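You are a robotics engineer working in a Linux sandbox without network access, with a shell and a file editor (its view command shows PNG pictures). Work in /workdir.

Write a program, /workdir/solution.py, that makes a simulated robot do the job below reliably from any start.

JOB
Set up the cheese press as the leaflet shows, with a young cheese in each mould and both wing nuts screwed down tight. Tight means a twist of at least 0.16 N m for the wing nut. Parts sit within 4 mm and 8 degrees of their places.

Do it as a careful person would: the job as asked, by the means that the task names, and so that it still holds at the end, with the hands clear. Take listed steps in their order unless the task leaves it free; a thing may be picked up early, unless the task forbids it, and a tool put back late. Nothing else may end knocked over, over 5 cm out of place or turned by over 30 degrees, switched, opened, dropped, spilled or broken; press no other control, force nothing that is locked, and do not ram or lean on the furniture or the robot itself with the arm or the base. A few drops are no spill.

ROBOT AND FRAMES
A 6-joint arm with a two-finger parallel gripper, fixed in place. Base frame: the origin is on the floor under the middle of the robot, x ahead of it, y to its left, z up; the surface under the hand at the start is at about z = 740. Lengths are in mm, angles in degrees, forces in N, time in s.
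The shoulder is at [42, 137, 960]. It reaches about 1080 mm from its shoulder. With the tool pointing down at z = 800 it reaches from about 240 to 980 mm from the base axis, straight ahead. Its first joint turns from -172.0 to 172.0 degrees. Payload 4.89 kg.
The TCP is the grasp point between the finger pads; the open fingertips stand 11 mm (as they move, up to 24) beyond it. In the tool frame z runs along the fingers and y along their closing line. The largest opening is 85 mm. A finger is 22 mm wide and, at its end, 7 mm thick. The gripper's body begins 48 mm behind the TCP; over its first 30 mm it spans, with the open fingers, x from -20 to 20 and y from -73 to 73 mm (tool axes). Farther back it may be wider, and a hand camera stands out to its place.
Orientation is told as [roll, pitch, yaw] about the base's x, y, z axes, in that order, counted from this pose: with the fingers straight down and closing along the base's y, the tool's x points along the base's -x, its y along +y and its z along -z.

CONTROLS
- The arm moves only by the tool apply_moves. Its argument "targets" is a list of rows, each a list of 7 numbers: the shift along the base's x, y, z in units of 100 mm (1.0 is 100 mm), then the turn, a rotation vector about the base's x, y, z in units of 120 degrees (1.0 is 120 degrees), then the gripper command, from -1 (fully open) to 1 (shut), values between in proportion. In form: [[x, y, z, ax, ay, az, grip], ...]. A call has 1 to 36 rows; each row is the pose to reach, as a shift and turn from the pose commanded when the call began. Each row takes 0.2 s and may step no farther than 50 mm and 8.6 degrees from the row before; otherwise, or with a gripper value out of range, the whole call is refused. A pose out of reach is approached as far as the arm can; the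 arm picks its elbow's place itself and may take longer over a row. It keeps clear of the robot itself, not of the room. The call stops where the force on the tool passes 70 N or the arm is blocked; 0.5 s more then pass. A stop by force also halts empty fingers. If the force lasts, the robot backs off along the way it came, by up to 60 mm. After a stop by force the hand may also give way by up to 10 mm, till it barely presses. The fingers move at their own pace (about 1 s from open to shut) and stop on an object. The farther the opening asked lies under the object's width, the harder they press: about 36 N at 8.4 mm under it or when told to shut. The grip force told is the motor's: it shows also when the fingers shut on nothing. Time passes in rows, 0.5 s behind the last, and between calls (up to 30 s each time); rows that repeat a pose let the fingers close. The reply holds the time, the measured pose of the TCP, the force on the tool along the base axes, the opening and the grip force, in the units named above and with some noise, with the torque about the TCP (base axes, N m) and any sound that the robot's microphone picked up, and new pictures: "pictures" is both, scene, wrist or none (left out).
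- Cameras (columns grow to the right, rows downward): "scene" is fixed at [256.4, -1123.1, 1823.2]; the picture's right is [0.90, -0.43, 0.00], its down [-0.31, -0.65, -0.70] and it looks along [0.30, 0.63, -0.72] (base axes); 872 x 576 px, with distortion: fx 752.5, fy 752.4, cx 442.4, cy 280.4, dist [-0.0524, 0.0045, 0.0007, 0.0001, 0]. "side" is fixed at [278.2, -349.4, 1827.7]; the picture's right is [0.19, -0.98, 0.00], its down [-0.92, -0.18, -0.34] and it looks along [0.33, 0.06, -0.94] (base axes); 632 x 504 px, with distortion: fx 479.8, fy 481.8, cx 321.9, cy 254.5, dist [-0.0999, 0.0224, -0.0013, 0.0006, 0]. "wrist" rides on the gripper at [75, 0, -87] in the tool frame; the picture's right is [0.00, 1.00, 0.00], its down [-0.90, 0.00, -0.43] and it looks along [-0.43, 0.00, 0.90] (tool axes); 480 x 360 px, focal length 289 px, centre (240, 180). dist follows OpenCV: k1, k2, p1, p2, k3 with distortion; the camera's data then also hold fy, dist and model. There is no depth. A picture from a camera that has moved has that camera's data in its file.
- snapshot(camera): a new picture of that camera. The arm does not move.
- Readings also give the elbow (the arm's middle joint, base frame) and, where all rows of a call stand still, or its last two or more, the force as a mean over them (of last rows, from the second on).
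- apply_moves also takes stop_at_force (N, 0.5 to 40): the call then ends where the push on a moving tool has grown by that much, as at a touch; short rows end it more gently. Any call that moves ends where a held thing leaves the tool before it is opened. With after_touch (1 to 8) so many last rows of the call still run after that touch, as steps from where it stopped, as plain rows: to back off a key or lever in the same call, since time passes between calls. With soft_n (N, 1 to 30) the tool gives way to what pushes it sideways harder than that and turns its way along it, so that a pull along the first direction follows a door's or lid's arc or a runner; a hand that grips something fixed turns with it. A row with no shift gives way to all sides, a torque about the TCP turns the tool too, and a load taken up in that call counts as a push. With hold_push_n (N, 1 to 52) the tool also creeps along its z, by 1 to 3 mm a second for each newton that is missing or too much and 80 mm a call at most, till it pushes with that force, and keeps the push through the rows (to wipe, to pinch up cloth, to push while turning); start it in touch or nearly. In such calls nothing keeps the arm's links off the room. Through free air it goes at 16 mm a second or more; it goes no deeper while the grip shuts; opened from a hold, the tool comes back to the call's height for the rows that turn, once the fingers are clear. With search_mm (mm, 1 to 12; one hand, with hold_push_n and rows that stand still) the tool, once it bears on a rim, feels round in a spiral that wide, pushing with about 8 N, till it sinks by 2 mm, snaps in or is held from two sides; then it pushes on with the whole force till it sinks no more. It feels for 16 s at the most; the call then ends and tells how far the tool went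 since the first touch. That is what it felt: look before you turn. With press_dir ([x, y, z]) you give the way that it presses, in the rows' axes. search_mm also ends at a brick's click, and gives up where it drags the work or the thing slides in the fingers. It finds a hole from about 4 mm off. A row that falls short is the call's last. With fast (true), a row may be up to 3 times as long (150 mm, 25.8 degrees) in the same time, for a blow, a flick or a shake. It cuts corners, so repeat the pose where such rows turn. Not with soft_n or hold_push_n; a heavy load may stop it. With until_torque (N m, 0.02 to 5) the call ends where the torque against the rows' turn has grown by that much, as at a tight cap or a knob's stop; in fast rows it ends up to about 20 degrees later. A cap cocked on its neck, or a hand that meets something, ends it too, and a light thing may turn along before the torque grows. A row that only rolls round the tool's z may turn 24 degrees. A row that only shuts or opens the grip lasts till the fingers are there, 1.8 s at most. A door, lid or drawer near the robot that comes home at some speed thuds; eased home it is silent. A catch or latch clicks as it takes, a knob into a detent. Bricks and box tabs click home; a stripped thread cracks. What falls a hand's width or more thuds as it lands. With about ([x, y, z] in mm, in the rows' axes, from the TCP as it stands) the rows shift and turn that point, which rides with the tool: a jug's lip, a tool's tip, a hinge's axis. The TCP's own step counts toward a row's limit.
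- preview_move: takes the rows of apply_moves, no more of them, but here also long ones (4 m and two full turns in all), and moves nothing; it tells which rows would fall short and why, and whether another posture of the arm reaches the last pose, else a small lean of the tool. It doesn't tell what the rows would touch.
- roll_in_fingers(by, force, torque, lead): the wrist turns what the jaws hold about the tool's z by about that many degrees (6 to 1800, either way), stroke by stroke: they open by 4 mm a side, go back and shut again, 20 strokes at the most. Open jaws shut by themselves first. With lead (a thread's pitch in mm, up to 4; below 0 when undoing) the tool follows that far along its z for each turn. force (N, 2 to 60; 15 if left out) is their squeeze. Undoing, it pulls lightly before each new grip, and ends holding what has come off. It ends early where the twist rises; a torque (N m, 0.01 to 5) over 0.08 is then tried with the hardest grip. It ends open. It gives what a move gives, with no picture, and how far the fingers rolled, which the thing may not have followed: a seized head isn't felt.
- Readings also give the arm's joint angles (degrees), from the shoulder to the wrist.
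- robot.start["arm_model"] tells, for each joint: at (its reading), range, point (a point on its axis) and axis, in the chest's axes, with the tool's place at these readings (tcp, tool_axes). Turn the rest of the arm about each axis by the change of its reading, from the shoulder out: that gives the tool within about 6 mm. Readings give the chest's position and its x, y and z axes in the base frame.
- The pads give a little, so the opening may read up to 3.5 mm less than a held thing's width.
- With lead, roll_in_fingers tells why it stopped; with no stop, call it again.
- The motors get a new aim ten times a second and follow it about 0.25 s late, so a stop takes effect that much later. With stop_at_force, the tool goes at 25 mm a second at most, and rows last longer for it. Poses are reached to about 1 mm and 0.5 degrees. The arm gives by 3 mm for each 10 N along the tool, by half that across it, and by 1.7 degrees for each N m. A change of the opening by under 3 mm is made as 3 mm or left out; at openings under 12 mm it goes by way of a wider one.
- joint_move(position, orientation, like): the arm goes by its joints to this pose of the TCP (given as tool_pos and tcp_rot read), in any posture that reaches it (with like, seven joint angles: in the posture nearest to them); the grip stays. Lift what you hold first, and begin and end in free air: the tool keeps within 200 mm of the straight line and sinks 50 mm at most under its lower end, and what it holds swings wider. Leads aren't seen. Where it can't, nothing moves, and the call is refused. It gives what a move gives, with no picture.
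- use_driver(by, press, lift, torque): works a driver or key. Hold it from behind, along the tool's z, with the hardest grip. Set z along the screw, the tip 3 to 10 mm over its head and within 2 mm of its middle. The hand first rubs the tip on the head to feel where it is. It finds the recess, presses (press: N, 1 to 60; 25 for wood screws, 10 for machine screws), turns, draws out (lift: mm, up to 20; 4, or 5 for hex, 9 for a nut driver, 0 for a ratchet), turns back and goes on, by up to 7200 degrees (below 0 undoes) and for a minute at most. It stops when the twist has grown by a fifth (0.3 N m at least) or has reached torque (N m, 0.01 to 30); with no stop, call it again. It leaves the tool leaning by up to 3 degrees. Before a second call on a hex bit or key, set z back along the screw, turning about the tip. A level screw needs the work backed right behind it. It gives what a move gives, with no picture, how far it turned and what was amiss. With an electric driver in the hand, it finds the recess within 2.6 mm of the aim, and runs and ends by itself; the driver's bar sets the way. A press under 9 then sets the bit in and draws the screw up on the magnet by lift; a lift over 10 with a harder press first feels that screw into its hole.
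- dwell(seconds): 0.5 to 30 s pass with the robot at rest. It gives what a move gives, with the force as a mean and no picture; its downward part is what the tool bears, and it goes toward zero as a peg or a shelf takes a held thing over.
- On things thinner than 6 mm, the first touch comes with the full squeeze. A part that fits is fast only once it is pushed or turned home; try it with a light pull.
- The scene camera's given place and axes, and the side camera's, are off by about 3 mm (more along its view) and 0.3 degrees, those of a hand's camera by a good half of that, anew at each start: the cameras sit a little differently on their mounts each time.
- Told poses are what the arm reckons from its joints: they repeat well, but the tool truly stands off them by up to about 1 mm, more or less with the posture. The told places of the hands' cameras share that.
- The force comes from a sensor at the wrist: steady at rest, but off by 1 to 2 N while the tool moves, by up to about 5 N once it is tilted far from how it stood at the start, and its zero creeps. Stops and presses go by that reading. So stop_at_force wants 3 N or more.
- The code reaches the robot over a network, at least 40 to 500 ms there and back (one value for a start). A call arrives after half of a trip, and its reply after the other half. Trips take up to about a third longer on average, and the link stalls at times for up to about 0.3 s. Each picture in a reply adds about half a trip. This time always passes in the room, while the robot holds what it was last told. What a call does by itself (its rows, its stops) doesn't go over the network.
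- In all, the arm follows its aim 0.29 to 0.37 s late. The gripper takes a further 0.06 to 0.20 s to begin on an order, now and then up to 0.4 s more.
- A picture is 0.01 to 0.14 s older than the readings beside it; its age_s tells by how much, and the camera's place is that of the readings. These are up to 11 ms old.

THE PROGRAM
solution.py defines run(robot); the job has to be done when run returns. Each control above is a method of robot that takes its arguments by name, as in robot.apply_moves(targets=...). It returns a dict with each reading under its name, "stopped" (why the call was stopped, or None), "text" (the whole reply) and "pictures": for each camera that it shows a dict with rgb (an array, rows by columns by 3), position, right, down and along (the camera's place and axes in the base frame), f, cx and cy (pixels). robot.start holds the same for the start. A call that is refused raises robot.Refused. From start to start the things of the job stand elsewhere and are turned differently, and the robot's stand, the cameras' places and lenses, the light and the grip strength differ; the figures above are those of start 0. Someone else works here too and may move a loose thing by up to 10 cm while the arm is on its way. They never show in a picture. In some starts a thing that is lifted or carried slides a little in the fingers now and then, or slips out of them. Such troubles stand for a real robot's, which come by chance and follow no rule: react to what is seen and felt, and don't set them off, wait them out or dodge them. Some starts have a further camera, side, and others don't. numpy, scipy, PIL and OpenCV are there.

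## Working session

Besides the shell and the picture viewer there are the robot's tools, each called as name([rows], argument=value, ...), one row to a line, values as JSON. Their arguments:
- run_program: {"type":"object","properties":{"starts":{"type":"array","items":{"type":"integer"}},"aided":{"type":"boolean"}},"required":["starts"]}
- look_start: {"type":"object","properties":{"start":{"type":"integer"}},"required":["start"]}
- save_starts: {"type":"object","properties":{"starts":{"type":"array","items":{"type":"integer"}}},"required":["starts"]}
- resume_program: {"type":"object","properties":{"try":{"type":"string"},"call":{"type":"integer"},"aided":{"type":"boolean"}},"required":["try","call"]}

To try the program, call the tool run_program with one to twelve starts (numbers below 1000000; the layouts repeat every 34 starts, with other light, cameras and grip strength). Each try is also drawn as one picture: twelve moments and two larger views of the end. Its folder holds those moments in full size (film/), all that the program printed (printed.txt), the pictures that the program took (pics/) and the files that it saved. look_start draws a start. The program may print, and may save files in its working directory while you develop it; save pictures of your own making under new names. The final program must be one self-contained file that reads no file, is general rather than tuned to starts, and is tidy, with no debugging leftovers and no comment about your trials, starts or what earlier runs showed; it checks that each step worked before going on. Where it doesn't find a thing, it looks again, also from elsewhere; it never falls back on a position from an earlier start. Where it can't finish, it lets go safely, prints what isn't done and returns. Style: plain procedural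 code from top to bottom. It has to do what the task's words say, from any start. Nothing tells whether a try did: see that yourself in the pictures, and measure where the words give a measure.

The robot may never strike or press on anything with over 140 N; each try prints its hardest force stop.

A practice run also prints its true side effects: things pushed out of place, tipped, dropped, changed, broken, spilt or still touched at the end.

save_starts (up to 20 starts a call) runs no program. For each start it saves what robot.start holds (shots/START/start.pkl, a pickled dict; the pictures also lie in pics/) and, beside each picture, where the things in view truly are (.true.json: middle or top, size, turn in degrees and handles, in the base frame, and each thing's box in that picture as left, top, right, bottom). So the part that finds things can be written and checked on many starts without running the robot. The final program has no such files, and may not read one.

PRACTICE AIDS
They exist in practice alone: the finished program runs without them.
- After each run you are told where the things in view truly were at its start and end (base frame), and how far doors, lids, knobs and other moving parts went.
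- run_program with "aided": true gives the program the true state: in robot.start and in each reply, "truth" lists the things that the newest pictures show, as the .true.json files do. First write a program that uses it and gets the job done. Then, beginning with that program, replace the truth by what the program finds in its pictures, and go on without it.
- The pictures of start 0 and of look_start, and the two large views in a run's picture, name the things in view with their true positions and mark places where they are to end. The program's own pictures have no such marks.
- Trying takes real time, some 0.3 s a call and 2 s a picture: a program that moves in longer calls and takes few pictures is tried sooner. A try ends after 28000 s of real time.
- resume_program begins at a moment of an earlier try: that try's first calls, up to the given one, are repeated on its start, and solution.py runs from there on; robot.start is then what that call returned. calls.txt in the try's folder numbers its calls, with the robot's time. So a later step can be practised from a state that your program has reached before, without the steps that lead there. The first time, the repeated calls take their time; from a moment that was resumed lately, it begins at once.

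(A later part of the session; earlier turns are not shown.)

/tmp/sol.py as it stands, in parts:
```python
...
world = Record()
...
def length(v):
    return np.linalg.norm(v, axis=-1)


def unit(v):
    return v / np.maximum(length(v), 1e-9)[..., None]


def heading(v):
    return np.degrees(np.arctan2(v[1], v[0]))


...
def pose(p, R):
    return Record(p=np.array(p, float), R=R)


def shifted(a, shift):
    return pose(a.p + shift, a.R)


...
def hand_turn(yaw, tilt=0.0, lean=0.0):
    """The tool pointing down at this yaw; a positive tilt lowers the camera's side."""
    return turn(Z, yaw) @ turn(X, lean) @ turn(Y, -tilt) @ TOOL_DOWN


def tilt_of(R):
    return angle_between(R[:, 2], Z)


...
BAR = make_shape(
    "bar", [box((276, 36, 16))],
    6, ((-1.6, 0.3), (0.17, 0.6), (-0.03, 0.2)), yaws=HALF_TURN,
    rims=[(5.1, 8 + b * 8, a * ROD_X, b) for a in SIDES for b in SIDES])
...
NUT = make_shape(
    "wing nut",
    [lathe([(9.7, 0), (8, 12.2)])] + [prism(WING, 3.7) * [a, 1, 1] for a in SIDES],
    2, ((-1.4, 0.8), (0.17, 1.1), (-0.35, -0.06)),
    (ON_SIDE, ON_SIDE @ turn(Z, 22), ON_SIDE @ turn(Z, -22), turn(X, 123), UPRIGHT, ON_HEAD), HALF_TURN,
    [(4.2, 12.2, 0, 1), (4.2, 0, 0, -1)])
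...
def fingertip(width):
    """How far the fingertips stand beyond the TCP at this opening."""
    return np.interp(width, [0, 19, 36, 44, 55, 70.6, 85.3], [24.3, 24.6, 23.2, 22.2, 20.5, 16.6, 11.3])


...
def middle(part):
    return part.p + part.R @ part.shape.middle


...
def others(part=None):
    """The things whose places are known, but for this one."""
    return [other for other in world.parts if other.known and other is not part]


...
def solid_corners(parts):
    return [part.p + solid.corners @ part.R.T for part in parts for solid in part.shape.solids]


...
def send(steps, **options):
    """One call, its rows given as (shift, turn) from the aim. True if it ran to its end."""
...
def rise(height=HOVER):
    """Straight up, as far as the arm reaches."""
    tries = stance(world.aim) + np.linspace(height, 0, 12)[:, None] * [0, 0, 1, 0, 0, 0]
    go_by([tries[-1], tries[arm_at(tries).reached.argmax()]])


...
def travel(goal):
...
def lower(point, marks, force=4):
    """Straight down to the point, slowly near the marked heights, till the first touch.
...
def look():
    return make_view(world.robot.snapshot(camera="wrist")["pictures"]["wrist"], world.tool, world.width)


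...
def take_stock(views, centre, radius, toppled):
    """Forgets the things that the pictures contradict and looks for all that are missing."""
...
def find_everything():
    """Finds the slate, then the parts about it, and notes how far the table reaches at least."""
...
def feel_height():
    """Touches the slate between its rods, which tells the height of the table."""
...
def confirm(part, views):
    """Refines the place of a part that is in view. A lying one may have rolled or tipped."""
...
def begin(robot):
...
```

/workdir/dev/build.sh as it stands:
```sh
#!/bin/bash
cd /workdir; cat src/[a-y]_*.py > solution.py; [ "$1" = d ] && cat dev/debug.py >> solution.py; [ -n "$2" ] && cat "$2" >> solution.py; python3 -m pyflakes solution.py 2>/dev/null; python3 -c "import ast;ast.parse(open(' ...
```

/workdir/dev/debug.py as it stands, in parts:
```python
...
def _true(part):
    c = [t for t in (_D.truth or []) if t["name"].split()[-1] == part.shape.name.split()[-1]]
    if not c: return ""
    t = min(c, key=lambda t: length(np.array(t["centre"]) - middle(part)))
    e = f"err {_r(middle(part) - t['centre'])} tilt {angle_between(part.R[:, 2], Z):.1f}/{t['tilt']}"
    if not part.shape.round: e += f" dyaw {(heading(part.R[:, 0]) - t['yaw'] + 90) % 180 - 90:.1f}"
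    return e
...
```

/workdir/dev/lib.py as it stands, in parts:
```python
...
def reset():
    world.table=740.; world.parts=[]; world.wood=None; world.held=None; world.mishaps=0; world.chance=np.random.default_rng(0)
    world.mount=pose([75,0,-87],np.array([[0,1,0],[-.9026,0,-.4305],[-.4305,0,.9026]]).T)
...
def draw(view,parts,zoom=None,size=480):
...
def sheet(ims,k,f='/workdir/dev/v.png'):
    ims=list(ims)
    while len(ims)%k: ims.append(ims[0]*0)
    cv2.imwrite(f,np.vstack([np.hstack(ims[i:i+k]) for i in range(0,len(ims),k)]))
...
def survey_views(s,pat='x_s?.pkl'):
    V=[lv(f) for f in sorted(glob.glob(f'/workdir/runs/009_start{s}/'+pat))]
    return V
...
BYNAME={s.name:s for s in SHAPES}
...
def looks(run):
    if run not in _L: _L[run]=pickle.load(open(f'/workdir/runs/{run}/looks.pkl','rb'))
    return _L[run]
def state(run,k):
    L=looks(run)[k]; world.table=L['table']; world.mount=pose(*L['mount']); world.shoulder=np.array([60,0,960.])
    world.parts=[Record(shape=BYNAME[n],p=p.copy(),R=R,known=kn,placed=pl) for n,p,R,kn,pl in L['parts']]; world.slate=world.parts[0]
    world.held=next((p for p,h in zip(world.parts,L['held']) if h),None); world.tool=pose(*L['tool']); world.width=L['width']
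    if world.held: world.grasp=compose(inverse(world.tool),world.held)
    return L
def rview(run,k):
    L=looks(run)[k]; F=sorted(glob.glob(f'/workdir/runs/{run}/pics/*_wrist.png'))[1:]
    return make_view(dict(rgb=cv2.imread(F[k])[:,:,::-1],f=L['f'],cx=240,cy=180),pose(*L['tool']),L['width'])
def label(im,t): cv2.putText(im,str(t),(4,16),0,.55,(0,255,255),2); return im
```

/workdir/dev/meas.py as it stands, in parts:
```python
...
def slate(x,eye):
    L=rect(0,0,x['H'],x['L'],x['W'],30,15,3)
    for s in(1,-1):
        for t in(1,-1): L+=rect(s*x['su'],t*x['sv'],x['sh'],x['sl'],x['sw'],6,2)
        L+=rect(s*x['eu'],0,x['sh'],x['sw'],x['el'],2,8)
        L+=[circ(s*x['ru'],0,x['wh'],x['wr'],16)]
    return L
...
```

```bash
cd /workdir; cat runs/019_start64/printed.txt; grep -n -v '^    [0-9]' runs/019_start64/log.txt | cut -c1-230 | tail -70
```

```text
Trouble: no room to grip the mould.
Trouble: something is in the way of the mould.
Trouble: something is in the way of the mould.
Trouble: something is in the way of the mould.
Trouble: something is in the way of the mould.
Trouble: something is in the way of the mould.
Gave up: too many mishaps. Not done: bring the parts within reach; put the tray on the slate; stand a mould in the tray; put a cheese in a mould; set a follower on a cheese; measure the rods; lay the bar on the followers; slip a spring over a rod; start a wing nut on a rod; screw a wing nut down tight.
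sim 242.1 cpu 26
18:  detect leaflet [([1072.5, -26.2, 740.0], 0, 0)]
19:  detect tray [([544.8, 295.0, 740.0], 42, 0)]
20:  detect bar [([890.4, 252.4, 740.0], 90, 0)]
21:  detect mould [([1000.6, 501.7, 740.0], 0, 0), ([702.3, 40.3, 740.0], 0, 0)]
22:  detect follower [([953.8, 363.8, 740.0], 0, 0), ([547.1, 127.0, 740.0], 0, 0)]
23:  detect cheese [([715.1, -70.3, 740.0], 0, 0), ([834.0, 462.6, 740.0], 0, 0)]
24:  detect spring [([621.8, 469.8, 740.0], 0, 0), ([662.7, 140.3, 740.0], 0, 0)]
25:  detect wing nut [([734.3, -158.9, 749.7], 58, 90), ([954.8, 253.2, 749.7], -11, 90)]
26:feel_height cpu 13
29:  fit slate v1 [4.0, 4.0, 0, 0, 0, 8] s=0.70 moved [-1.0, -1.2, 0.0] [0.0, 0.0, -0.1] at [781.9, 268.2, 740.0] err [0.9, 1.2, 0.0] tilt 0.0/0 dyaw 0.0
31:  lower short 11.4
45:  fit slate v6 [4.0, 4.0, 0, 0, 0, 8] s=0.60 moved [-0.1, 0.3, 0.0] [0.0, 0.0, 0.1] at [781.8, 268.5, 739.4] err [0.8, 1.5, -0.6] tilt 0.0/0 dyaw 0.1
46:  fit slate v6 [2, 2, 0, 0.15, 0.15, 1] s=0.86 moved [-0.9, -1.7, 0.0] [0.1, 0.0, -0.2] at [780.8, 266.8, 739.4] err [-0.1, -0.3, -0.6] tilt 0.1/0 dyaw -0.1
47:  gauge_rods mount [75.24, -0.47, -87.65] [-19.85, -19.87, 88.44] table 739.4 wall 1195
48:take mould tilt-32 c88 cpu 17
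51:  fit mould v1 [4.0, 4.0, 0, 0, 0, 0] s=0.77 moved [-4.7, -2.7, 0.0] [0.0, 0.0, 0.0] at [996.0, 499.0, 739.4] err [-0.0, 0.0, -0.6] tilt 0.0/0
52:!! take no room to grip the mould
53:recover cpu 17
62:  fit bar v3 [4.0, 4.0, 0, 0, 0, 8] s=0.89 moved [-2.4, -2.7, 0.0] [0.0, 0.0, 0.0] at [888.0, 249.7, 739.4] err [0.0, -0.3, -0.6] tilt 0.0/0 dyaw 0.1
63:  fit follower v3 [4.0, 4.0, 0, 0, 0, 0] s=0.88 moved [-2.7, -2.9, 0.0] [0.0, 0.0, 0.0] at [951.2, 360.8, 739.4] err [0.2, -0.2, -0.6] tilt 0.0/0
64:  fit cheese v3 [4.0, 4.0, 0, 0, 0, 0] s=0.93 moved [-3.0, -2.7, 0.0] [0.0, 0.0, 0.0] at [831.0, 459.8, 739.4] err [-1.0, -0.2, -0.6] tilt 0.0/0
65:take mould tilt20 c83 cpu 20
68:  fit mould v1 [4.0, 4.0, 0, 0, 0, 0] s=0.83 moved [0.4, 0.1, 0.0] [0.0, 0.0, 0.0] at [996.4, 499.1, 739.4] err [0.4, 0.1, -0.6] tilt 0.0/0
71:  lower short -0.2
73:  fit mould v1 [1.5, 1.5, 0, 0, 0, 0] s=0.79 moved [0.3, -0.1, 0.0] [0.0, 0.0, 0.0] at [996.7, 499.0, 739.4] err [0.7, -0.0, -0.6] tilt 0.0/0
76:  fit mould v1 [1, 0.5, 0.1, 6, 0.3, 1] s=0.15 moved [-0.5, 0.6, -0.1] [0.9, 8.4, 2.7] at [1015.5, 494.3, 755.8] err [1.8, 1.0, 3.3] tilt 16.7/21
78:put_down  cpu 20
81:  fit mould v1 [0.1, 0.1, 0.1, 0.1, 0.3, 0.2] s=0.24 moved [-0.0, 0.0, -0.0] [-0.0, 0.0, -0.0] at [630.5, 217.0, 764.4] err [1.6, 0.1, 3.4] tilt 0.2/5
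82:  check_grasp support 0.24/0.15 grasp [22.0, -23.5, 80.8] err [1.6, 0.1, 3.4] tilt 0.2/5
85:  lower short 7.0
86:!! put_down something is in the way of the mould
87:recover cpu 21
95:  fit follower v3 [4.0, 4.0, 0, 0, 0, 0] s=0.87 moved [-1.9, -1.8, 0.0] [0.0, 0.0, 0.0] at [545.3, 125.2, 739.4] err [0.3, 0.2, -0.6] tilt 0.0/0
96:put_down  cpu 21
99:  fit mould v1 [0.1, 0.1, 0.1, 0.1, 0.3, 0.2] s=0.29 moved [-0.0, 0.0, -0.0] [0.0, 0.0, -0.0] at [656.0, 216.6, 764.4] err [0.0, -1.4, 2.4] tilt 0.1/6
100:  check_grasp support 0.29/0.15 grasp [22.0, -23.5, 80.8] err [0.0, -1.4, 2.4] tilt 0.1/6
103:  lower short 7.1
104:!! put_down something is in the way of the mould
105:!! recover something is in the way of the mould
106:recover cpu 22
114:  fit spring v3 [4.0, 4.0, 0, 0, 0, 0] s=0.87 moved [-1.8, -1.6, 0.0] [0.0, 0.0, 0.0] at [620.1, 468.2, 739.4] err [0.1, 0.2, -0.6] tilt 0.0/0
115:put_down  cpu 22
118:  fit mould v1 [0.1, 0.1, 0.1, 0.1, 0.3, 0.2] s=0.26 moved [-0.0, -0.0, -0.0] [0.0, -0.0, 0.0] at [656.0, 241.5, 764.1] err [1.0, 1.6, 2.1] tilt 0.2/7
119:  check_grasp support 0.26/0.15 grasp [22.0, -23.5, 80.8] err [1.0, 1.6, 2.1] tilt 0.2/7
122:  lower short 7.0
123:!! put_down something is in the way of the mould
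124:!! recover something is in the way of the mould
125:recover cpu 23
133:put_down  cpu 23
136:  fit mould v1 [0.1, 0.1, 0.1, 0.1, 0.3, 0.2] s=0.17 moved [0.0, -0.0, 0.0] [0.0, 0.0, -0.0] at [606.1, 66.5, 764.6] err [2.1, -2.4, 2.6] tilt 0.2/8
137:  check_grasp support 0.17/0.15 grasp [22.0, -23.5, 80.8] err [2.1, -2.4, 2.6] tilt 0.2/8
140:  lower short 7.8
141:!! put_down something is in the way of the mould
142:!! recover something is in the way of the mould
143:recover cpu 25
151:  fit cheese v3 [4.0, 4.0, 0, 0, 0, 0] s=0.87 moved [-2.2, -1.6, 0.0] [0.0, 0.0, 0.0] at [712.9, -71.9, 739.4] err [-0.1, 0.1, -0.6] tilt 0.0/0
152:  fit wing nut v3 [4.0, 4.0, 0, 0, 0, 8] s=0.78 moved [-2.2, -2.0, 0.0] [0.0, -0.0, 0.6] at [732.0, -161.0, 749.1] err [-0.4, 0.0, 0.1] tilt 90.0/90 dyaw 1.2
153:  fit spring v3 [4.0, 4.0, 0, 0, 0, 0] s=0.77 moved [-2.1, -1.5, 0.0] [0.0, 0.0, 0.0] at [660.6, 138.8, 739.4] err [-0.4, 0.8, -0.6] tilt 0.0/0
154:put_down  cpu 25
157:  fit mould v1 [0.1, 0.1, 0.1, 0.1, 0.3, 0.2] s=0.18 moved [-0.0, 0.0, 0.0] [-0.0, -0.0, -0.0] at [631.5, 217.4, 764.8] err [0.3, 6.5, 2.8] tilt 0.4/10
158:  check_grasp support 0.18/0.15 grasp [22.0, -23.5, 80.8] err [0.3, 6.5, 2.8] tilt 0.4/10
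161:  lower short 9.0
162:!! put_down something is in the way of the mould
163:!! recover something is in the way of the mould
164:put_down  cpu 25
167:  fit mould v1 [0.1, 0.1, 0.1, 0.1, 0.3, 0.2] s=0.25 moved [-0.0, 0.0, -0.0] [-0.0, -0.0, 0.0] at [655.4, 242.4, 764.9] err [0.2, 6.5, 2.9] tilt 0.3/10
168:  check_grasp support 0.25/0.15 grasp [22.0, -23.5, 80.8] err [0.2, 6.5, 2.9] tilt 0.3/10
171:  lower short 8.8
172:!! put_down something is in the way of the mould
174:  lower short 42.7
```

```bash
cd /workdir/dev; cat > t14.py <<'E'
from lib import *
import os
for run in sorted(os.listdir('/workdir/runs')):
    if run<'013' or not os.path.exists(f'/workdir/runs/{run}/looks.pkl'): continue
    L=looks(run); first=None
    for k,l in enumerate(L):
        if not any(l['held']) or not l['truth']: first=None; continue
        n,p,R,_,_=l['parts'][l['held'].index(True)]; sh=BYNAME[n]; m=p+R@sh.middle
        c=[t for t in l['truth'] if t['name'].split()[-1]==n.split()[-1]]
        if not c: continue
        t=min(c,key=lambda t:length(np.array(t['centre'])-m)); T=pose(*l['tool'])
        rel=(np.array(t['centre'])-T.p)@T.R
        if first is None: first=rel; prev=rel; continue
        if length(rel-prev)>1.8: print(run,k,n,'tool-frame move',rel-prev,'world',T.R@(rel-prev),'tilt',t['tilt'],round(tilt_of(R)),'est err',m-t['centre'])
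        prev=rel
E
OMP_NUM_THREADS=1 python3 t14.py
```

```text
013_start10 32 tray tool-frame move [ 1.32 -1.5   0.43] world [ 1.61 -1.2  -0.42] tilt 0 0 est err [-0.38  0.34 -0.48]
013_start10 102 spring tool-frame move [ 2.22  0.73 -0.16] world [0.06 2.29 0.49] tilt 1 0 est err [  0.99  -7.15 -13.88]
013_start10 125 wing nut tool-frame move [-0.23 -2.43  0.81] world [ 2.26  0.94 -0.8 ] tilt 0 0 est err [-0.66  0.07 -0.45]
013_start14 22 wing nut tool-frame move [-1.43 -0.01 -1.39] world [ 0.3  -1.9  -0.55] tilt 0 0 est err [-0.28  1.06 -0.76]
017_start14 17 wing nut tool-frame move [-0.33 -0.63 -1.7 ] world [-0.78 -1.54  0.63] tilt 32 32 est err [-0.04  0.82 -0.39]
017_start14 22 wing nut tool-frame move [ 0.17 -1.21  1.54] world [-0.57 -1.25 -1.41] tilt 90 90 est err [0.46 0.6  0.54]
017_start14 29 wing nut tool-frame move [-1.32  0.51 -1.62] world [ 0.78 -1.97 -0.37] tilt 33 32 est err [-0.3   2.16 -2.7 ]
017_start33 17 wing nut tool-frame move [ 0.24  1.81 -0.83] world [1.02 1.6  0.64] tilt 32 32 est err [-0.47 -0.49 -1.62]
019_start34 90 wing nut tool-frame move [ 0.35 -1.38  1.3 ] world [ 1.33 -0.5  -1.3 ] tilt 1 0 est err [-0.62  0.82  0.15]
019_start47 29 wing nut tool-frame move [ 2.33 -0.36 -0.63] world [-0.51  0.49  2.34] tilt 1 0 est err [-0.09 -0.57 -1.49]
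019_start47 73 tray tool-frame move [-0.45  0.03  4.54] world [ 0.12 -0.44 -4.54] tilt 1 0 est err [-0.31 -0.57  3.57]
019_start47 84 mould tool-frame move [0.4  0.05 7.09] world [-0.27 -0.29 -7.09] tilt 0 0 est err [ 1.16 -0.06  6.32]
019_start51 18 bar tool-frame move [-2.46  0.75  5.2 ] world [ 0.29  0.7  -5.75] tilt 5 0 est err [-0.09 -0.46  5.11]
019_start52 60 mould tool-frame move [-0.41  0.11  6.2 ] world [ 0.21  0.34 -6.2 ] tilt 0 0 est err [0.02 0.32 6.45]
019_start63 33 wing nut tool-frame move [-1.93  0.82 -0.87] world [-1.75  0.76 -1.23] tilt 0 0 est err [ 0.63 -0.1   0.54]
019_start64 33 mould tool-frame move [ 2.01 -0.39  0.17] world [-1.6   1.01 -0.8 ] tilt 8 0 est err [ 2.07 -2.43  2.62]
019_start64 35 mould tool-frame move [ 2.33 -0.6  -0.83] world [-2.23 -0.88  0.83] tilt 26 22 est err [ 6.91  0.56 -0.32]
019_start65 39 tray tool-frame move [-0.26  0.36  4.02] world [-0.38  0.23 -4.02] tilt 1 0 est err [0.7  0.38 3.56]
019_start65 70 follower tool-frame move [-0.55  0.03 10.6 ] world [  0.43  -0.4  -10.6 ] tilt 0 0 est err [ 0.25 -0.5  10.31]
019_start65 126 wing nut tool-frame move [-0.53 -0.99 -1.59] world [0.73 0.84 1.6 ] tilt 4 0 est err [-0.44  0.1  -2.54]
```

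```bash
cd /workdir; cat runs/019_start52/printed.txt | cut -c1-200; grep -n -v '^    [0-9]' runs/019_start52/log.txt | cut -c1-200 | tail -n +15 | head -90
```

```text
Trouble: the wing nut was not gripped.
Trouble: the wing nut was not gripped.
Trouble: the bar has left the fingers.
Trouble: no way to grip the bar.
Trouble: no way to grip the bar.
Trouble: no way to grip the bar.
Trouble: no way to grip the bar.
Trouble: no way to grip the bar.
Gave up: too many mishaps. Not done: lay the bar on the followers; slip a spring over a rod; start a wing nut on a rod; screw a wing nut down tight.
sim 632.2 cpu 64
45:  fit slate v6 [4.0, 4.0, 0, 0, 0, 8] s=0.74 moved [-0.3, -0.7, 0.0] [0.0, 0.0, 0.0] at [738.5, 376.6, 740.2] err [-0.5, 0.6, 0.2] tilt 0.0/0 dyaw 0.0
46:  fit slate v6 [2, 2, 0, 0.15, 0.15, 1] s=0.88 moved [0.3, -0.5, 0.0] [-0.0, -0.0, -0.1] at [738.8, 376.1, 740.2] err [-0.3, 0.1, 0.2] tilt 0.0/0 dyaw -0.1
47:  gauge_rods mount [73.53, 0.21, -87.2] [-19.73, -19.88, 88.36] table 740.2 wall 1114
48:take follower tilt-58 c23 cpu 15
52:  fit follower v1 [4.0, 4.0, 0, 0, 0, 0] s=0.86 moved [-4.3, -1.7, 0.0] [0.0, 0.0, 0.0] at [922.1, 600.4, 740.2] err [-0.9, 0.4, 0.2] tilt 0.0/0
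55:  lower short 0.1
57:  fit follower v1 [1.5, 1.5, 0, 0, 0, 0] s=0.81 moved [0.1, 0.4, 0.0] [0.0, 0.0, 0.0] at [922.2, 600.7, 740.2] err [-0.8, 0.7, 0.2] tilt 0.0/0
60:  fit follower v1 [1, 0.5, 0.1, 0.3, 0.3, 1] s=0.69 moved [0.0, 0.1, 0.1] [0.1, 0.1, -0.1] at [922.4, 600.3, 740.3] err [-0.6, 0.3, 0.3] tilt 0.0/0
62:put_down  cpu 15
66:  fit follower v1 [0.1, 0.1, 0.1, 0.1, 0.3, 0.2] s=0.69 moved [0.0, 0.0, 0.0] [0.0, 0.0, -0.0] at [638.3, 126.3, 765.5] err [0.4, 0.2, 0.5] tilt 0.3/0
67:  check_grasp support 0.69/0.69 grasp [-38.7, -0.2, 41.2] err [0.4, 0.2, 0.5] tilt 0.3/0
70:  lower short 1.2
74:  fit follower v1 [4.0, 4.0, 0, 0, 0, 0] s=0.77 moved [0.7, 0.4, 0.0] [0.0, 0.0, 0.0] at [639.5, 126.4, 740.2] err [0.5, 0.4, 0.2] tilt 0.0/0
75:take wing nut tilt30 c12 cpu 16
79:  fit wing nut v1 [4.0, 4.0, 0, 0, 0, 8] s=0.76 moved [-0.3, -0.8, 0.0] [0.0, 0.0, -0.8] at [472.0, 130.2, 749.9] err [0.1, 0.4, 0.9] tilt 90.0/90 dyaw 0.3
80:  fit wing nut v1 [4.0, 4.0, 0, 0, 0, 8] s=0.76 moved [-0.3, -0.8, 0.0] [0.0, 0.0, -0.8] at [472.0, 130.2, 749.9] err [0.1, 0.4, 0.9] tilt 90.0/90 dyaw 0.3
81:  fit wing nut v1 [4.0, 4.0, 0, 0, 0, 8] s=0.37 moved [-0.1, -4.5, 0.0] [-0.0, -0.0, -6.8] at [471.1, 126.8, 750.0] err [0.4, -3.3, 1.0] tilt 90.0/90 dyaw -5.7
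82:  fit wing nut v1 [4.0, 4.0, 0, 0, 0, 8] s=0.38 moved [-0.3, -1.1, 0.0] [-0.0, -0.0, 9.1] at [474.0, 129.7, 750.0] err [0.1, 0.1, 1.0] tilt 90.0/90 dyaw 10.2
83:  fit wing nut v1 [4.0, 4.0, 0, 0, 0, 8] s=0.49 moved [-1.2, -6.5, 0.0] [0.0, 0.0, -0.1] at [471.5, 126.3, 754.1] err [-0.8, -5.3, -1.1] tilt 123.0/90 dyaw 1.0
86:  lower short -0.4
88:  fit wing nut v1 [1.5, 1.5, 0, 0, 0, 8] s=0.84 moved [0.1, -0.4, 0.0] [0.0, 0.0, 0.0] at [472.0, 129.9, 749.9] err [0.1, 0.0, 0.9] tilt 90.0/90 dyaw 0.3
91:  fit wing nut v1 [1, 0.5, 0.1, 6, 0.3, 1] s=0.82 moved [-0.0, -0.0, 0.0] [0.0, 0.0, -0.2] at [472.1, 129.8, 749.9] err [0.2, -0.0, 0.9] tilt 90.0/90 dyaw 0.1
93:put_down  cpu 17
96:  fit wing nut v1 [0.1, 0.1, 0.1, 0.1, 0.3, 0.2] s=0.78 moved [-0.0, -0.0, 0.0] [0.0, -0.0, 0.0] at [513.3, 125.8, 765.0] err [0.4, -0.2, 0.3] tilt 0.3/0 dyaw 0.0
97:  check_grasp support 0.78/0.82 grasp [-11.3, -0.2, 24.2] err [0.4, -0.2, 0.3] tilt 0.3/0 dyaw 0.0
100:  lower short 1.2
104:  fit wing nut v1 [4.0, 4.0, 0, 0, 0, 8] s=0.81 moved [-0.4, -0.3, 0.0] [-0.0, 0.0, -0.4] at [513.4, 125.8, 740.2] err [0.4, -0.2, 0.6] tilt 0.0/0 dyaw 0.7
105:take mould tilt16 c6 cpu 21
108:  fit mould v1 [4.0, 4.0, 0, 0, 0, 0] s=0.88 moved [-1.1, -2.5, 0.0] [0.0, 0.0, 0.0] at [734.6, 660.7, 740.2] err [0.6, 0.7, 0.2] tilt 0.0/0
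111:  lower short -0.4
113:  fit mould v1 [1.5, 1.5, 0, 0, 0, 0] s=0.80 moved [0.1, 0.4, 0.0] [0.0, 0.0, 0.0] at [734.7, 661.1, 740.2] err [0.7, 1.1, 0.2] tilt 0.0/0
116:  fit mould v1 [1, 0.5, 0.1, 0.3, 0.3, 1] s=0.81 moved [0.2, -0.0, 0.1] [0.2, -0.0, -0.2] at [735.0, 660.9, 740.3] err [0.9, 1.0, 0.3] tilt 0.2/0
118:put_down  cpu 21
121:  fit mould v1 [0.1, 0.1, 0.1, 0.1, 0.3, 0.2] s=0.80 moved [-0.0, -0.0, 0.1] [0.0, -0.1, -0.0] at [514.4, 226.2, 765.1] err [1.4, 0.1, 0.1] tilt 0.1/0
122:  check_grasp support 0.80/0.81 grasp [16.0, -0.1, 61.6] err [1.4, 0.1, 0.1] tilt 0.1/0
125:  lower short 1.4
129:  fit mould v1 [4.0, 4.0, 0, 0, 0, 0] s=0.91 moved [0.0, -0.2, 0.0] [0.0, 0.0, 0.0] at [513.8, 225.9, 740.2] err [0.8, -0.1, 0.2] tilt 0.0/0
130:take wing nut tilt20 c38 cpu 22
133:  fit wing nut v1 [4.0, 4.0, 0, 0, 0, 8] s=0.79 moved [-1.4, -1.0, 0.0] [0.0, 0.0, -1.0] at [953.2, 354.5, 749.9] err [0.2, 0.4, 0.9] tilt 90.0/90 dyaw 0.3
134:  fit wing nut v1 [4.0, 4.0, 0, 0, 0, 8] s=0.79 moved [-1.4, -1.0, 0.0] [0.0, 0.0, -1.0] at [953.2, 354.5, 749.9] err [0.2, 0.4, 0.9] tilt 90.0/90 dyaw 0.3
135:  fit wing nut v1 [4.0, 4.0, 0, 0, 0, 8] s=0.56 moved [-1.4, -0.8, 0.0] [-0.0, -0.0, 0.1] at [953.2, 354.6, 750.0] err [0.2, 0.6, 1.0] tilt 90.0/90 dyaw 1.5
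136:  fit wing nut v1 [4.0, 4.0, 0, 0, 0, 8] s=0.59 moved [-1.2, -1.9, 0.0] [-0.0, 0.0, -5.6] at [953.2, 354.5, 750.0] err [0.3, -0.5, 1.0] tilt 90.0/90 dyaw -4.3
137:  fit wing nut v1 [4.0, 4.0, 0, 0, 0, 8] s=0.35 moved [-1.9, -1.0, 0.0] [0.0, -0.0, 0.0] at [954.5, 354.8, 754.1] err [-0.3, 0.4, -1.1] tilt 123.0/90 dyaw 1.4
140:  lower short 0.1
142:  fit wing nut v1 [1.5, 1.5, 0, 0, 0, 8] s=0.70 moved [0.4, 0.0, 0.0] [0.0, 0.0, -0.1] at [953.6, 354.6, 749.9] err [0.6, 0.4, 0.9] tilt 90.0/90 dyaw 0.3
144:!! take the wing nut was not gripped
145:recover cpu 22
154:  fit bar v3 [4.0, 4.0, 0, 0, 0, 8] s=0.90 moved [-1.3, -1.1, 0.0] [0.0, 0.0, 0.0] at [839.4, 365.2, 740.2] err [0.4, 0.2, 0.2] tilt 0.0/0 dyaw -0.3
155:  fit wing nut v3 [4.0, 4.0, 0, 0, 0, 8] s=0.30 moved [-0.5, -0.2, 0.0] [-0.0, 0.0, -1.4] at [953.0, 354.6, 749.9] err [3.1, 12.2, 0.9] tilt 90.0/90 dyaw 29.8
156:  detect wing nut [([949.9, 348.4, 750.0], 74, 90)]
157:take wing nut tilt4 c57 cpu 25
160:  fit wing nut v1 [4.0, 4.0, 0, 0, 0, 8] s=0.87 moved [0.3, -0.0, 0.0] [-0.0, -0.0, -1.4] at [950.3, 348.6, 750.0] err [0.1, 0.3, 1.0] tilt 90.0/90 dyaw -0.2
161:  fit wing nut v1 [4.0, 4.0, 0, 0, 0, 8] s=0.67 moved [0.2, -0.6, 0.0] [0.0, 0.0, -3.9] at [950.3, 348.5, 749.9] err [-0.0, -0.3, 0.9] tilt 90.0/90 dyaw -2.7
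162:  fit wing nut v1 [4.0, 4.0, 0, 0, 0, 8] s=0.87 moved [0.3, -0.0, 0.0] [-0.0, 0.0, -1.4] at [950.3, 348.6, 750.0] err [0.1, 0.3, 1.0] tilt 90.0/90 dyaw -0.2
163:  fit wing nut v1 [4.0, 4.0, 0, 0, 0, 8] s=0.54 moved [-1.1, -4.1, 0.0] [-0.0, 0.0, -5.9] at [949.2, 345.4, 750.0] err [-1.2, -3.8, 1.0] tilt 90.0/90 dyaw -4.6
164:  fit wing nut v1 [4.0, 4.0, 0, 0, 0, 8] s=0.45 moved [-1.8, 0.3, 0.0] [-0.0, 0.0, 6.7] at [949.6, 347.1, 754.1] err [-2.0, 0.6, -1.1] tilt 123.0/90 dyaw 8.0
167:  lower short 0.5
169:  fit wing nut v1 [1.5, 1.5, 0, 0, 0, 8] s=0.65 moved [-0.1, 0.3, 0.0] [0.0, 0.0, 0.1] at [950.1, 348.9, 750.0] err [-0.0, 0.6, 1.0] tilt 90.0/90 dyaw -0.0
171:!! take the wing nut was not gripped
172:recover cpu 25
181:  fit cheese v3 [4.0, 4.0, 0, 0, 0, 0] s=0.59 moved [-1.0, -2.2, 0.0] [0.0, 0.0, 0.0] at [756.1, 150.3, 740.2] err [0.1, -1.7, 0.2] tilt 0.0/0
182:  fit wing nut v3 [4.0, 4.0, 0, 0, 0, 8] s=0.86 moved [5.3, 4.5, 0.0] [0.0, -0.0, 3.0] at [955.3, 352.9, 750.0] err [0.3, 0.1, 1.0] tilt 90.0/90 dyaw 0.9
185:  fit wing nut v1 [4.0, 4.0, 0, 0, 0, 8] s=0.68 moved [-0.3, 0.0, 0.0] [0.0, 0.0, 0.2] at [955.0, 352.9, 750.0] err [0.0, 0.2, 1.0] tilt 90.0/90 dyaw 1.1
186:  fit wing nut v1 [4.0, 4.0, 0, 0, 0, 8] s=0.56 moved [-0.3, -1.0, 0.0] [0.0, 0.0, -5.5] at [955.3, 352.9, 749.9] err [-0.0, -0.9, 0.9] tilt 90.0/90 dyaw -4.5
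187:  fit wing nut v1 [4.0, 4.0, 0, 0, 0, 8] s=0.68 moved [-0.3, 0.0, 0.0] [0.0, -0.0, 0.2] at [955.0, 352.9, 750.0] err [0.0, 0.2, 1.0] tilt 90.0/90 dyaw 1.1
188:  fit wing nut v1 [4.0, 4.0, 0, 0, 0, 8] s=0.46 moved [-0.6, -1.6, 0.0] [-0.0, -0.0, -8.8] at [955.2, 352.9, 750.0] err [-0.3, -1.5, 1.0] tilt 90.0/90 dyaw -7.9
189:  fit wing nut v1 [4.0, 4.0, 0, 0, 0, 8] s=0.34 moved [-1.2, -0.4, 0.0] [-0.0, -0.0, -9.0] at [956.3, 353.5, 754.1] err [-0.9, -0.2, -1.1] tilt 123.0/90 dyaw -8.0
192:  lower short 1.3
195:  fit wing nut v1 [4.0, 4.0, 0, 0, 0, 8] s=0.29 moved [4.0, 3.2, 0.0] [-0.0, 0.0, 7.5] at [958.7, 354.6, 750.0] err [1.0, 1.3, 2.0] tilt 90.0/124 dyaw 8.6
196:  fit wing nut v1 [4.0, 4.0, 0, 0, 0, 8] s=0.30 moved [3.6, 1.4, 0.0] [0.0, 0.0, 2.6] at [958.5, 353.8, 749.9] err [0.6, -0.4, 1.9] tilt 90.0/124 dyaw 3.7
197:  fit wing nut v1 [4.0, 4.0, 0, 0, 0, 8] s=0.29 moved [4.0, 3.2, 0.0] [0.0, 0.0, 7.5] at [958.7, 354.6, 750.0] err [1.0, 1.3, 2.0] tilt 90.0/124 dyaw 8.6
198:  fit wing nut v1 [4.0, 4.0, 0, 0, 0, 8] s=0.23 moved [0.9, -0.4, 0.0] [0.0, 0.0, -9.8] at [956.5, 354.3, 750.0] err [-2.1, -2.3, 2.0] tilt 90.0/124 dyaw -8.7
199:  fit wing nut v1 [4.0, 4.0, 0, 0, 0, 8] s=0.60 moved [3.7, 1.9, 0.0] [-0.0, -0.0, -0.7] at [960.5, 354.5, 754.1] err [0.7, 0.1, -0.1] tilt 123.0/124 dyaw 0.4
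200:take wing nut tilt24 c25 cpu 27
203:  fit wing nut v1 [4.0, 4.0, 0, 0, 0, 8] s=0.68 moved [-0.0, 0.1, 0.0] [0.0, -0.0, 0.0] at [960.5, 354.6, 754.1] err [0.7, 0.2, -0.1] tilt 123.0/124 dyaw 0.4
204:  fit wing nut v1 [4.0, 4.0, 0, 0, 0, 8] s=0.33 moved [-0.0, -0.3, 0.0] [-0.0, 0.0, 0.1] at [958.7, 354.7, 749.9] err [0.7, -0.2, 1.9] tilt 90.0/124 dyaw 0.5
205:  fit wing nut v1 [4.0, 4.0, 0, 0, 0, 8] s=0.23 moved [0.6, 1.3, 0.0] [0.0, -0.0, 2.9] at [959.2, 355.7, 750.0] err [1.3, 1.4, 2.0] tilt 90.0/124 dyaw 3.3
206:  fit wing nut v1 [4.0, 4.0, 0, 0, 0, 8] s=0.34 moved [0.4, -2.2, 0.0] [-0.0, -0.0, -3.5] at [959.3, 353.4, 750.0] err [1.1, -2.1, 2.0] tilt 90.0/124 dyaw -3.2
207:  fit wing nut v1 [4.0, 4.0, 0, 0, 0, 8] s=0.68 moved [-0.0, 0.1, 0.0] [-0.0, 0.0, 0.0] at [960.5, 354.6, 754.1] err [0.7, 0.2, -0.1] tilt 123.0/124 dyaw 0.4
210:  lower short 0.1
212:  fit wing nut v1 [1.5, 1.5, 0, 0, 0, 8] s=0.58 moved [1.4, -0.1, 0.0] [-0.0, -0.0, 1.6] at [961.9, 354.2, 754.1] err [2.1, 0.1, -0.1] tilt 123.0/124 dyaw 2.0
215:  fit wing nut v1 [1, 0.5, 0.1, 6, 0.3, 1] s=0.54 moved [-0.3, 0.3, -0.2] [6.3, -1.4, 2.0] at [961.4, 353.6, 754.0] err [1.7, -0.0, -0.2] tilt 123.1/124 dyaw 3.9
217:put_down  cpu 27
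220:  fit wing nut v1 [0.1, 0.1, 0.1, 0.1, 0.3, 0.2] s=0.61 moved [0.0, 0.0, 0.0] [0.0, 0.0, -0.0] at [605.1, 255.9, 779.3] err [1.4, -0.8, -0.9] tilt 123.1/124 dyaw 4.3
221:  check_grasp support 0.61/0.54 grasp [15.7, -1.1, 8.9] err [1.4, -0.8, -0.9] tilt 123.1/124 dyaw 4.3
224:  lower short 1.2
229:  fit wing nut v1 [4.0, 4.0, 0, 0, 0, 8] s=0.65 moved [-0.7, -0.2, 0.0] [-0.0, -0.0, -3.3] at [605.1, 256.1, 754.1] err [0.1, -0.1, -0.1] tilt 123.0/124 dyaw 0.1
230:  fit wing nut v1 [4.0, 4.0, 0, 0, 0, 8] s=0.26 moved [0.3, -0.6, 0.0] [-0.0, -0.0, -7.1] at [605.0, 257.3, 749.9] err [1.1, -0.5, 1.9] tilt 90.0/124 dyaw -3.7
231:  fit wing nut v1 [4.0, 4.0, 0, 0, 0, 8] s=0.28 moved [-0.1, 1.0, 0.0] [0.0, -0.0, -0.5] at [603.9, 257.8, 750.0] err [0.7, 1.1, 2.0] tilt 90.0/124 dyaw 2.9
232:  fit wing nut v1 [4.0, 4.0, 0, 0, 0, 8] s=0.32 moved [-1.2, -2.2, 0.0] [-0.0, -0.0, -6.0] at [603.4, 255.5, 750.0] err [-0.4, -2.1, 2.0] tilt 90.0/124 dyaw -2.6
```

```bash
cd /workdir; sed -n '138,146p;165,173p' runs/019_start52/log.txt | cut -c1-220;  grep -n -v '^    [0-9]' runs/019_start52/log.txt | cut -c1-200 | grep -n -B14 -A14 'has left' | head -70; cd dev; OMP_NUM_THREADS=1 python3 - <<'E'
from lib import *
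run='019_start52'; L=looks(run); ims=[]
ks=[k for k,l in enumerate(L) if abs(l['tool'][0][0]-950)<60 and l['tool'][0][2]<850][:6]
print(ks)
for k in ks:
    reset(); state(run,k); v=rview(run,k); ims.append(label(cv2.resize(draw(v,[p for p in others() if p.shape is NUT]),(480,360)),k))
sheet(ims,3)
E
```

```text
    81 t177.6 n3 [967.3, 360.4, 814.9] [-11.0, -19.6, 18.2] F [0.1, 0.3, 1.3] T 0.01 w 56.8 0.0 
    82 t180.9 n13 stop_=5 [967.4, 360.7, 770.1] [-11.0, -19.6, 18.2] F [0.3, 0.7, 0.7] T -0.01 w 56.8 0.1 
  lower short 0.1
    83 LOOK 30
  fit wing nut v1 [1.5, 1.5, 0, 0, 0, 8] s=0.70 moved [0.4, 0.0, 0.0] [0.0, 0.0, -0.1] at [953.6, 354.6, 749.9] err [0.6, 0.4, 0.9] tilt 90.0/90 dyaw 0.3
    84 t183.0 n2 [967.3, 360.9, 771.1] [-11.0, -19.6, 18.2] F [0.9, 1.3, 2.8] T -0.02 w 12.0 32.5 
!! take the wing nut was not gripped
recover cpu 22
    85 t184.7 n2 [967.1, 360.8, 769.5] [-10.9, -19.9, 18.2] F [0.6, 0.5, 1.0] T -0.01 w 56.4 0.0 
    95 t208.1 n3 [955.3, 346.2, 814.7] [-10.1, -3.9, 73.8] F [-0.3, 0.7, 0.5] T -0.01 w 30.8 0.1 
    96 t211.4 n13 stop_=5 [954.9, 346.1, 770.2] [-10.1, -3.9, 73.8] F [-0.3, 0.5, 0.9] T -0.01 w 30.8 0.1 
  lower short 0.5
    97 LOOK 35
  fit wing nut v1 [1.5, 1.5, 0, 0, 0, 8] s=0.65 moved [-0.1, 0.3, 0.0] [0.0, 0.0, 0.1] at [950.1, 348.9, 750.0] err [-0.0, 0.6, 1.0] tilt 90.0/90 dyaw -0.0
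    98 t213.3 n2 [955.3, 346.0, 772.5] [-10.2, -3.9, 73.8] F [-0.4, -0.3, 4.4] T -0.02 w 12.4 33.0 
!! take the wing nut was not gripped
recover cpu 25
    99 t214.8 n2 [955.1, 346.0, 769.7] [-10.2, -3.9, 73.8] F [0.1, 0.5, 0.2] T 0.01 w 31.6 0.0 
218-470:  fit mould v1 [0.4, 0.4, 0, 0, 0, 0] s=0.77 moved [0.6, -0.2, 0.0] [0.0, 0.0, 0.0] at [740.3, 420.9, 770.2] err [0.3, -0.1, 0.2] tilt 0.0/0
219-471:  check_base slate support 0.84
220-474:  lower short 0.1
221-477:check_seated follower mould  cpu 36
222-479:  fit follower v1 [1.5, 1.5, 1.5, 1, 1, 0] s=0.68 moved [0.2, 0.0, 0.7] [-0.1, 0.1, -0.0] at [740.5, 420.9, 814.9] err [0.5, -0.1, 0.9] tilt 0.1/0
223-492:  fit slate v6 [4.0, 4.0, 0, 0, 0, 8] s=0.88 moved [-0.1, 0.2, 0.0] [0.0, -0.0, 0.0] at [738.7, 376.3, 740.2] err [-0.3, 0.3, 0.2] tilt 0.0/0 dyaw -0.1
224-493:  fit slate v6 [2, 2, 0, 0.15, 0.15, 1] s=0.88 moved [-0.0, -0.0, 0.0] [-0.0, -0.1, 0.0] at [738.8, 376.3, 740.2] err [-0.3, 0.3, 0.2] tilt 0.1/0 dyaw -0.1
225-494:  gauge_rods mount [73.75, 0.28, -87.61] [-19.72, -19.91, 88.37] table 740.2 wall 1114
226-495:put_in bar slate  cpu 37
227-496:take bar tilt0 c0 cpu 37
228-501:  fit bar v2 [4.0, 4.0, 0, 0, 0, 8] s=0.91 moved [0.4, 0.6, 0.0] [0.0, 0.0, 0.0] at [839.8, 365.8, 740.2] err [0.8, 0.8, 0.2] tilt 0.0/0 dyaw -0.3
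229-504:  lower short 0.4
230-506:  fit bar v2 [1.5, 1.5, 0, 0, 0, 8] s=0.95 moved [-0.1, -0.3, 0.0] [0.0, 0.0, -0.0] at [839.7, 365.5, 740.2] err [0.7, 0.5, 0.2] tilt 0.0/0 dyaw -0.3
231-509:  fit bar v1 [0.2, 0.5, 0.1, 0.3, 0.3, 1] s=0.80 moved [0.1, 0.0, 0.0] [-0.1, 0.0, -0.1] at [840.0, 365.5, 740.2] err [-0.0, 0.5, 0.2] tilt 0.1/0 dyaw -0.4
232:511:!! take the bar has left the fingers
233:512:!! put_in the bar has left the fingers
234-513:recover cpu 38
235-522:  detect bar [([828.8, 364.0, 740.2], 87, 0)]
236-523:put_in bar slate  cpu 39
237-524:take bar  cpu 44
238-525:!! take no way to grip the bar
239-526:!! put_in no way to grip the bar
240-527:recover cpu 44
241-536:put_in bar slate  cpu 44
242-537:take bar  cpu 49
243-538:!! take no way to grip the bar
244-539:!! put_in no way to grip the bar
245-540:recover cpu 49
246-549:put_in bar slate  cpu 49
247-550:take bar  cpu 54
[15, 16, 29, 30, 34, 35]
```

View /workdir/dev/v.png

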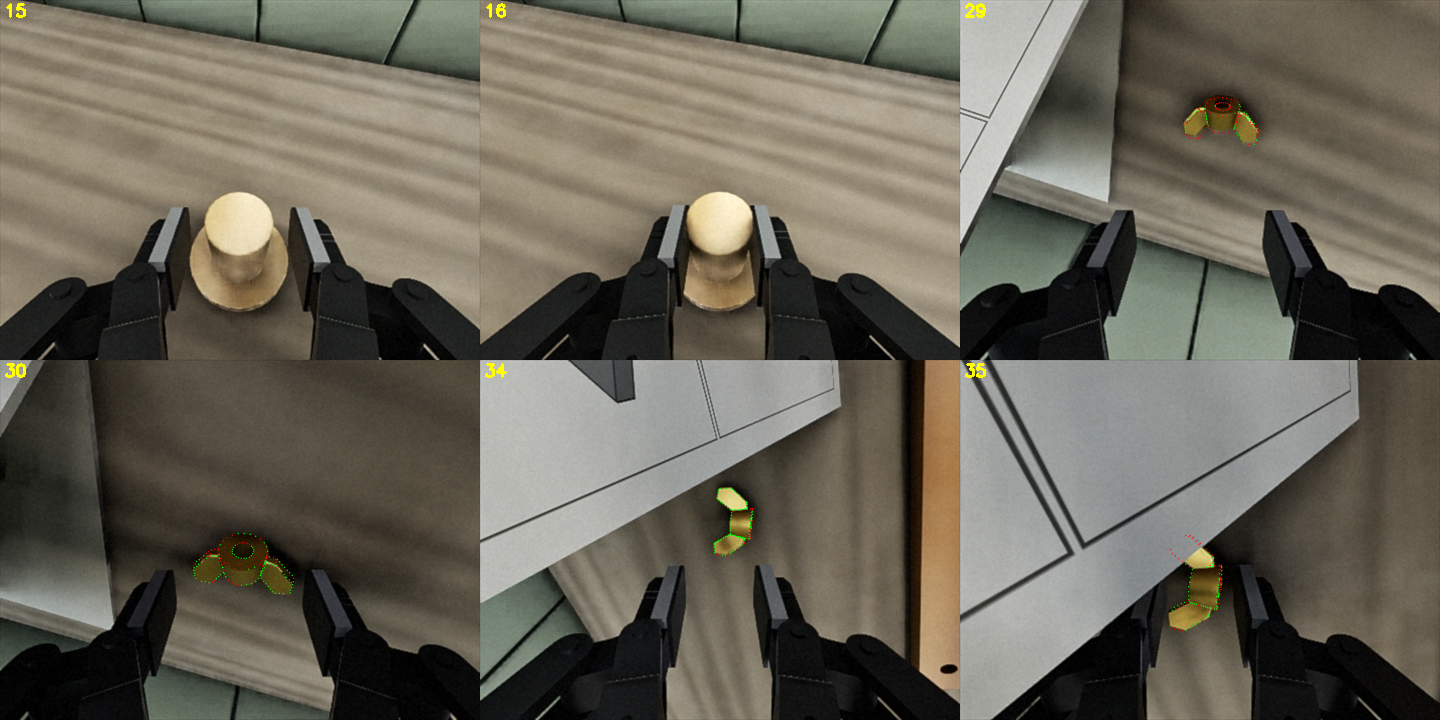

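```bash
cd /workdir; cat dev/exp2.py | head -50; sed -n '507,523p' runs/019_start52/log.txt | cut -c1-200; tail -45 runs/019_start52/calls.txt | head -20
```

```text
def _lay(nut, target, tilts):
    opts = []
    for g, side in product(grips(nut, tilts), SIDES):
        swing = turn(unit(g.tool.R[:, 1] * [1, 1, 0]), side * (tilt_of(nut.R) - target)); after = swing @ g.tool.R
        place = make_part(NUT, nut.p, swing @ nut.R)
        if g.width > 40 and abs(tilt_of(swing @ nut.R) - target) < 3 and -62 < np.degrees(np.arctan2(-after[2, 0], -after[2, 2])) < 37 and (target == 90 or fingertip_height(compose(place, compose(inverse(nut), g.tool)), 44) > -1):
            if target == 90: g.tool = shifted(g.tool, -2.5 * g.tool.R[:, 2] + 2 * Z)
            opts.append(Record(**{**vars(g), "release": swing @ nut.R}))
    g = best_grip(nut, opts)
    state = f"from tilt {tilt_of(nut.R):.0f} roll {90 - angle_between(nut.R[:, 0], Z):.0f} grip {g and g.tilt} to {target}:"
    if g is None: return print(state, "no grip")
    try:
        take(nut, g); w = world.width; s = world.grasp_support; put_down(g.release)
        print(state, f"ok w {w} s {s:.2f} roll {90 - angle_between(nut.R[:, 0], Z):.0f} ->", _true(nut)[4:])
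    except RuntimeError as e:
        print(state, e); recover()
def _run(robot):
    begin(robot); find_everything(); feel_height(); gauge_rods()
    nut = min((p for p in world.parts if p.shape is NUT), key=lambda p: -distance_to(others(p), p.p[None], 200)[0])
    _lay(nut, 32, (0, 15, -15))
    for tilts, target in [((30, 35), 32), ((-60,), 32), ((35,), 32), ((-55, -60), 32)]:
        if upright(nut): _lay(nut, 90, (-58,))
        if not upright(nut) and tilt_of(nut.R) < 100:
            try:
                level_wings(nut); print("  levelled", _true(nut), world.reading["stopped"])
            except RuntimeError as e:
                print("  level", e); recover()
        if not upright(nut): _lay(nut, target, tilts)
    277 t541.7 n2 [839.9, 365.9, 767.0] [0.0, 0.1, 90.5] F [0.3, 0.2, 0.8] T -0.02 w 36.0 32.9 
    278 LOOK 96
  fit bar v1 [0.2, 0.5, 0.1, 0.3, 0.3, 1] s=0.80 moved [0.1, 0.0, 0.0] [-0.1, 0.0, -0.1] at [840.0, 365.5, 740.2] err [-0.0, 0.5, 0.2] tilt 0.1/0 dyaw -0.4
    279 t543.3 n3 [839.8, 365.9, 797.2] [0.0, 0.1, 90.5] F [0.2, 0.1, -0.3] T 0.0 w 2.0 1.1 stopped in row 3: the held thing left the tool; the commanded pose is now the measured one
!! take the bar has left the fingers
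!! put_in the bar has left the fingers
recover cpu 38
    280 t545.2 n2 [839.8, 365.9, 797.1] [0.0, 0.1, 90.5] F [0.0, 0.2, -0.3] T 0.01 w 45.2 0.0 
    281 t546.9 n5 [839.5, 365.9, 862.0] [0.0, 0.1, 90.5] F [0.0, 0.0, -0.1] T 0.01 w 45.2 0.0 
    282 t549.4 n9 [835.8, 321.6, 991.7] [0.1, 0.2, 85.1] F [0.2, 0.3, -0.4] T 0.0 w 85.2 0.0 
    283 LOOK 97
    284 t552.5 n11 [800.0, 347.2, 991.3] [-0.1, 0.0, 25.0] F [0.2, 0.2, 0.2] T 0.03 w 85.2 0.0 
    285 LOOK 98
    286 t555.6 n11 [804.4, 391.0, 991.4] [-0.2, -0.1, -35.0] F [-0.2, -0.4, 0.0] T 0.02 w 85.2 0.0 
    287 LOOK 99
  detect bar [([828.8, 364.0, 740.2], 87, 0)]
put_in bar slate  cpu 39
279 543.3 s apply_moves
280 545.2 s apply_moves
281 546.9 s apply_moves
282 549.4 s apply_moves
283 549.5 s snapshot
284 552.5 s apply_moves
285 552.6 s snapshot
286 555.6 s apply_moves
287 555.7 s snapshot
288 562.7 s apply_moves
289 564.4 s apply_moves
290 566.1 s apply_moves
291 566.2 s snapshot
292 569.2 s apply_moves
293 569.3 s snapshot
294 572.3 s apply_moves
295 572.4 s snapshot
296 578.7 s apply_moves
297 580.5 s apply_moves
298 582.2 s apply_moves
```

```bash
cd /workdir; cat > dev/exp3.py <<'E'

def _run(robot):
    begin(robot); find_everything(); feel_height()
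    bar = next(p for p in world.parts if p.shape is BAR)
    nuts = [p for p in world.parts if p.shape is NUT]
    for part, force in [(bar, 4), (bar, 8), (min(nuts, key=lambda n: n.p[0]), 4)]:
        top = middle(part); top[2] = max(c[:, 2].max() for c in solid_corners([part]))
        if part.shape is NUT: top[:2] = (part.p + 6 * part.R[:, 2])[:2]
        way = unit((middle(part) - world.slate.p) * [1, 1, 0]) if part is bar else unit(part.R[:, 2] * [1, 1, 0])
        world.opening = 0
        R = hand_turn(heading(way) + (0 if way[0] > 0 else 180))
        tool = pose(top + fingertip(0) * Z, R)
        travel(shifted(tool, 65 * Z)); confirm(part, [look()]); before = middle(part)
        lower(tool.p - 6 * Z, [tool.p[2]], force=3)
        send([(0 * Z, 0 * Z)] * 2, hold_push_n=force)
        ok = send([(k * 2.5 * way, 0 * Z) for k in range(1, 9)], hold_push_n=force)
        print(part.shape.name, force, ok, world.reading["contact_force"], world.reading["stopped"])
        rise(); v = look(); part.p = part.p + 20 * way
        print("  if moved:", _true(part))
        part.known = False; take_stock([v], middle(part), 100, True)
E
dev/build.sh d dev/exp3.py
```

```text
1489 solution.py
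```

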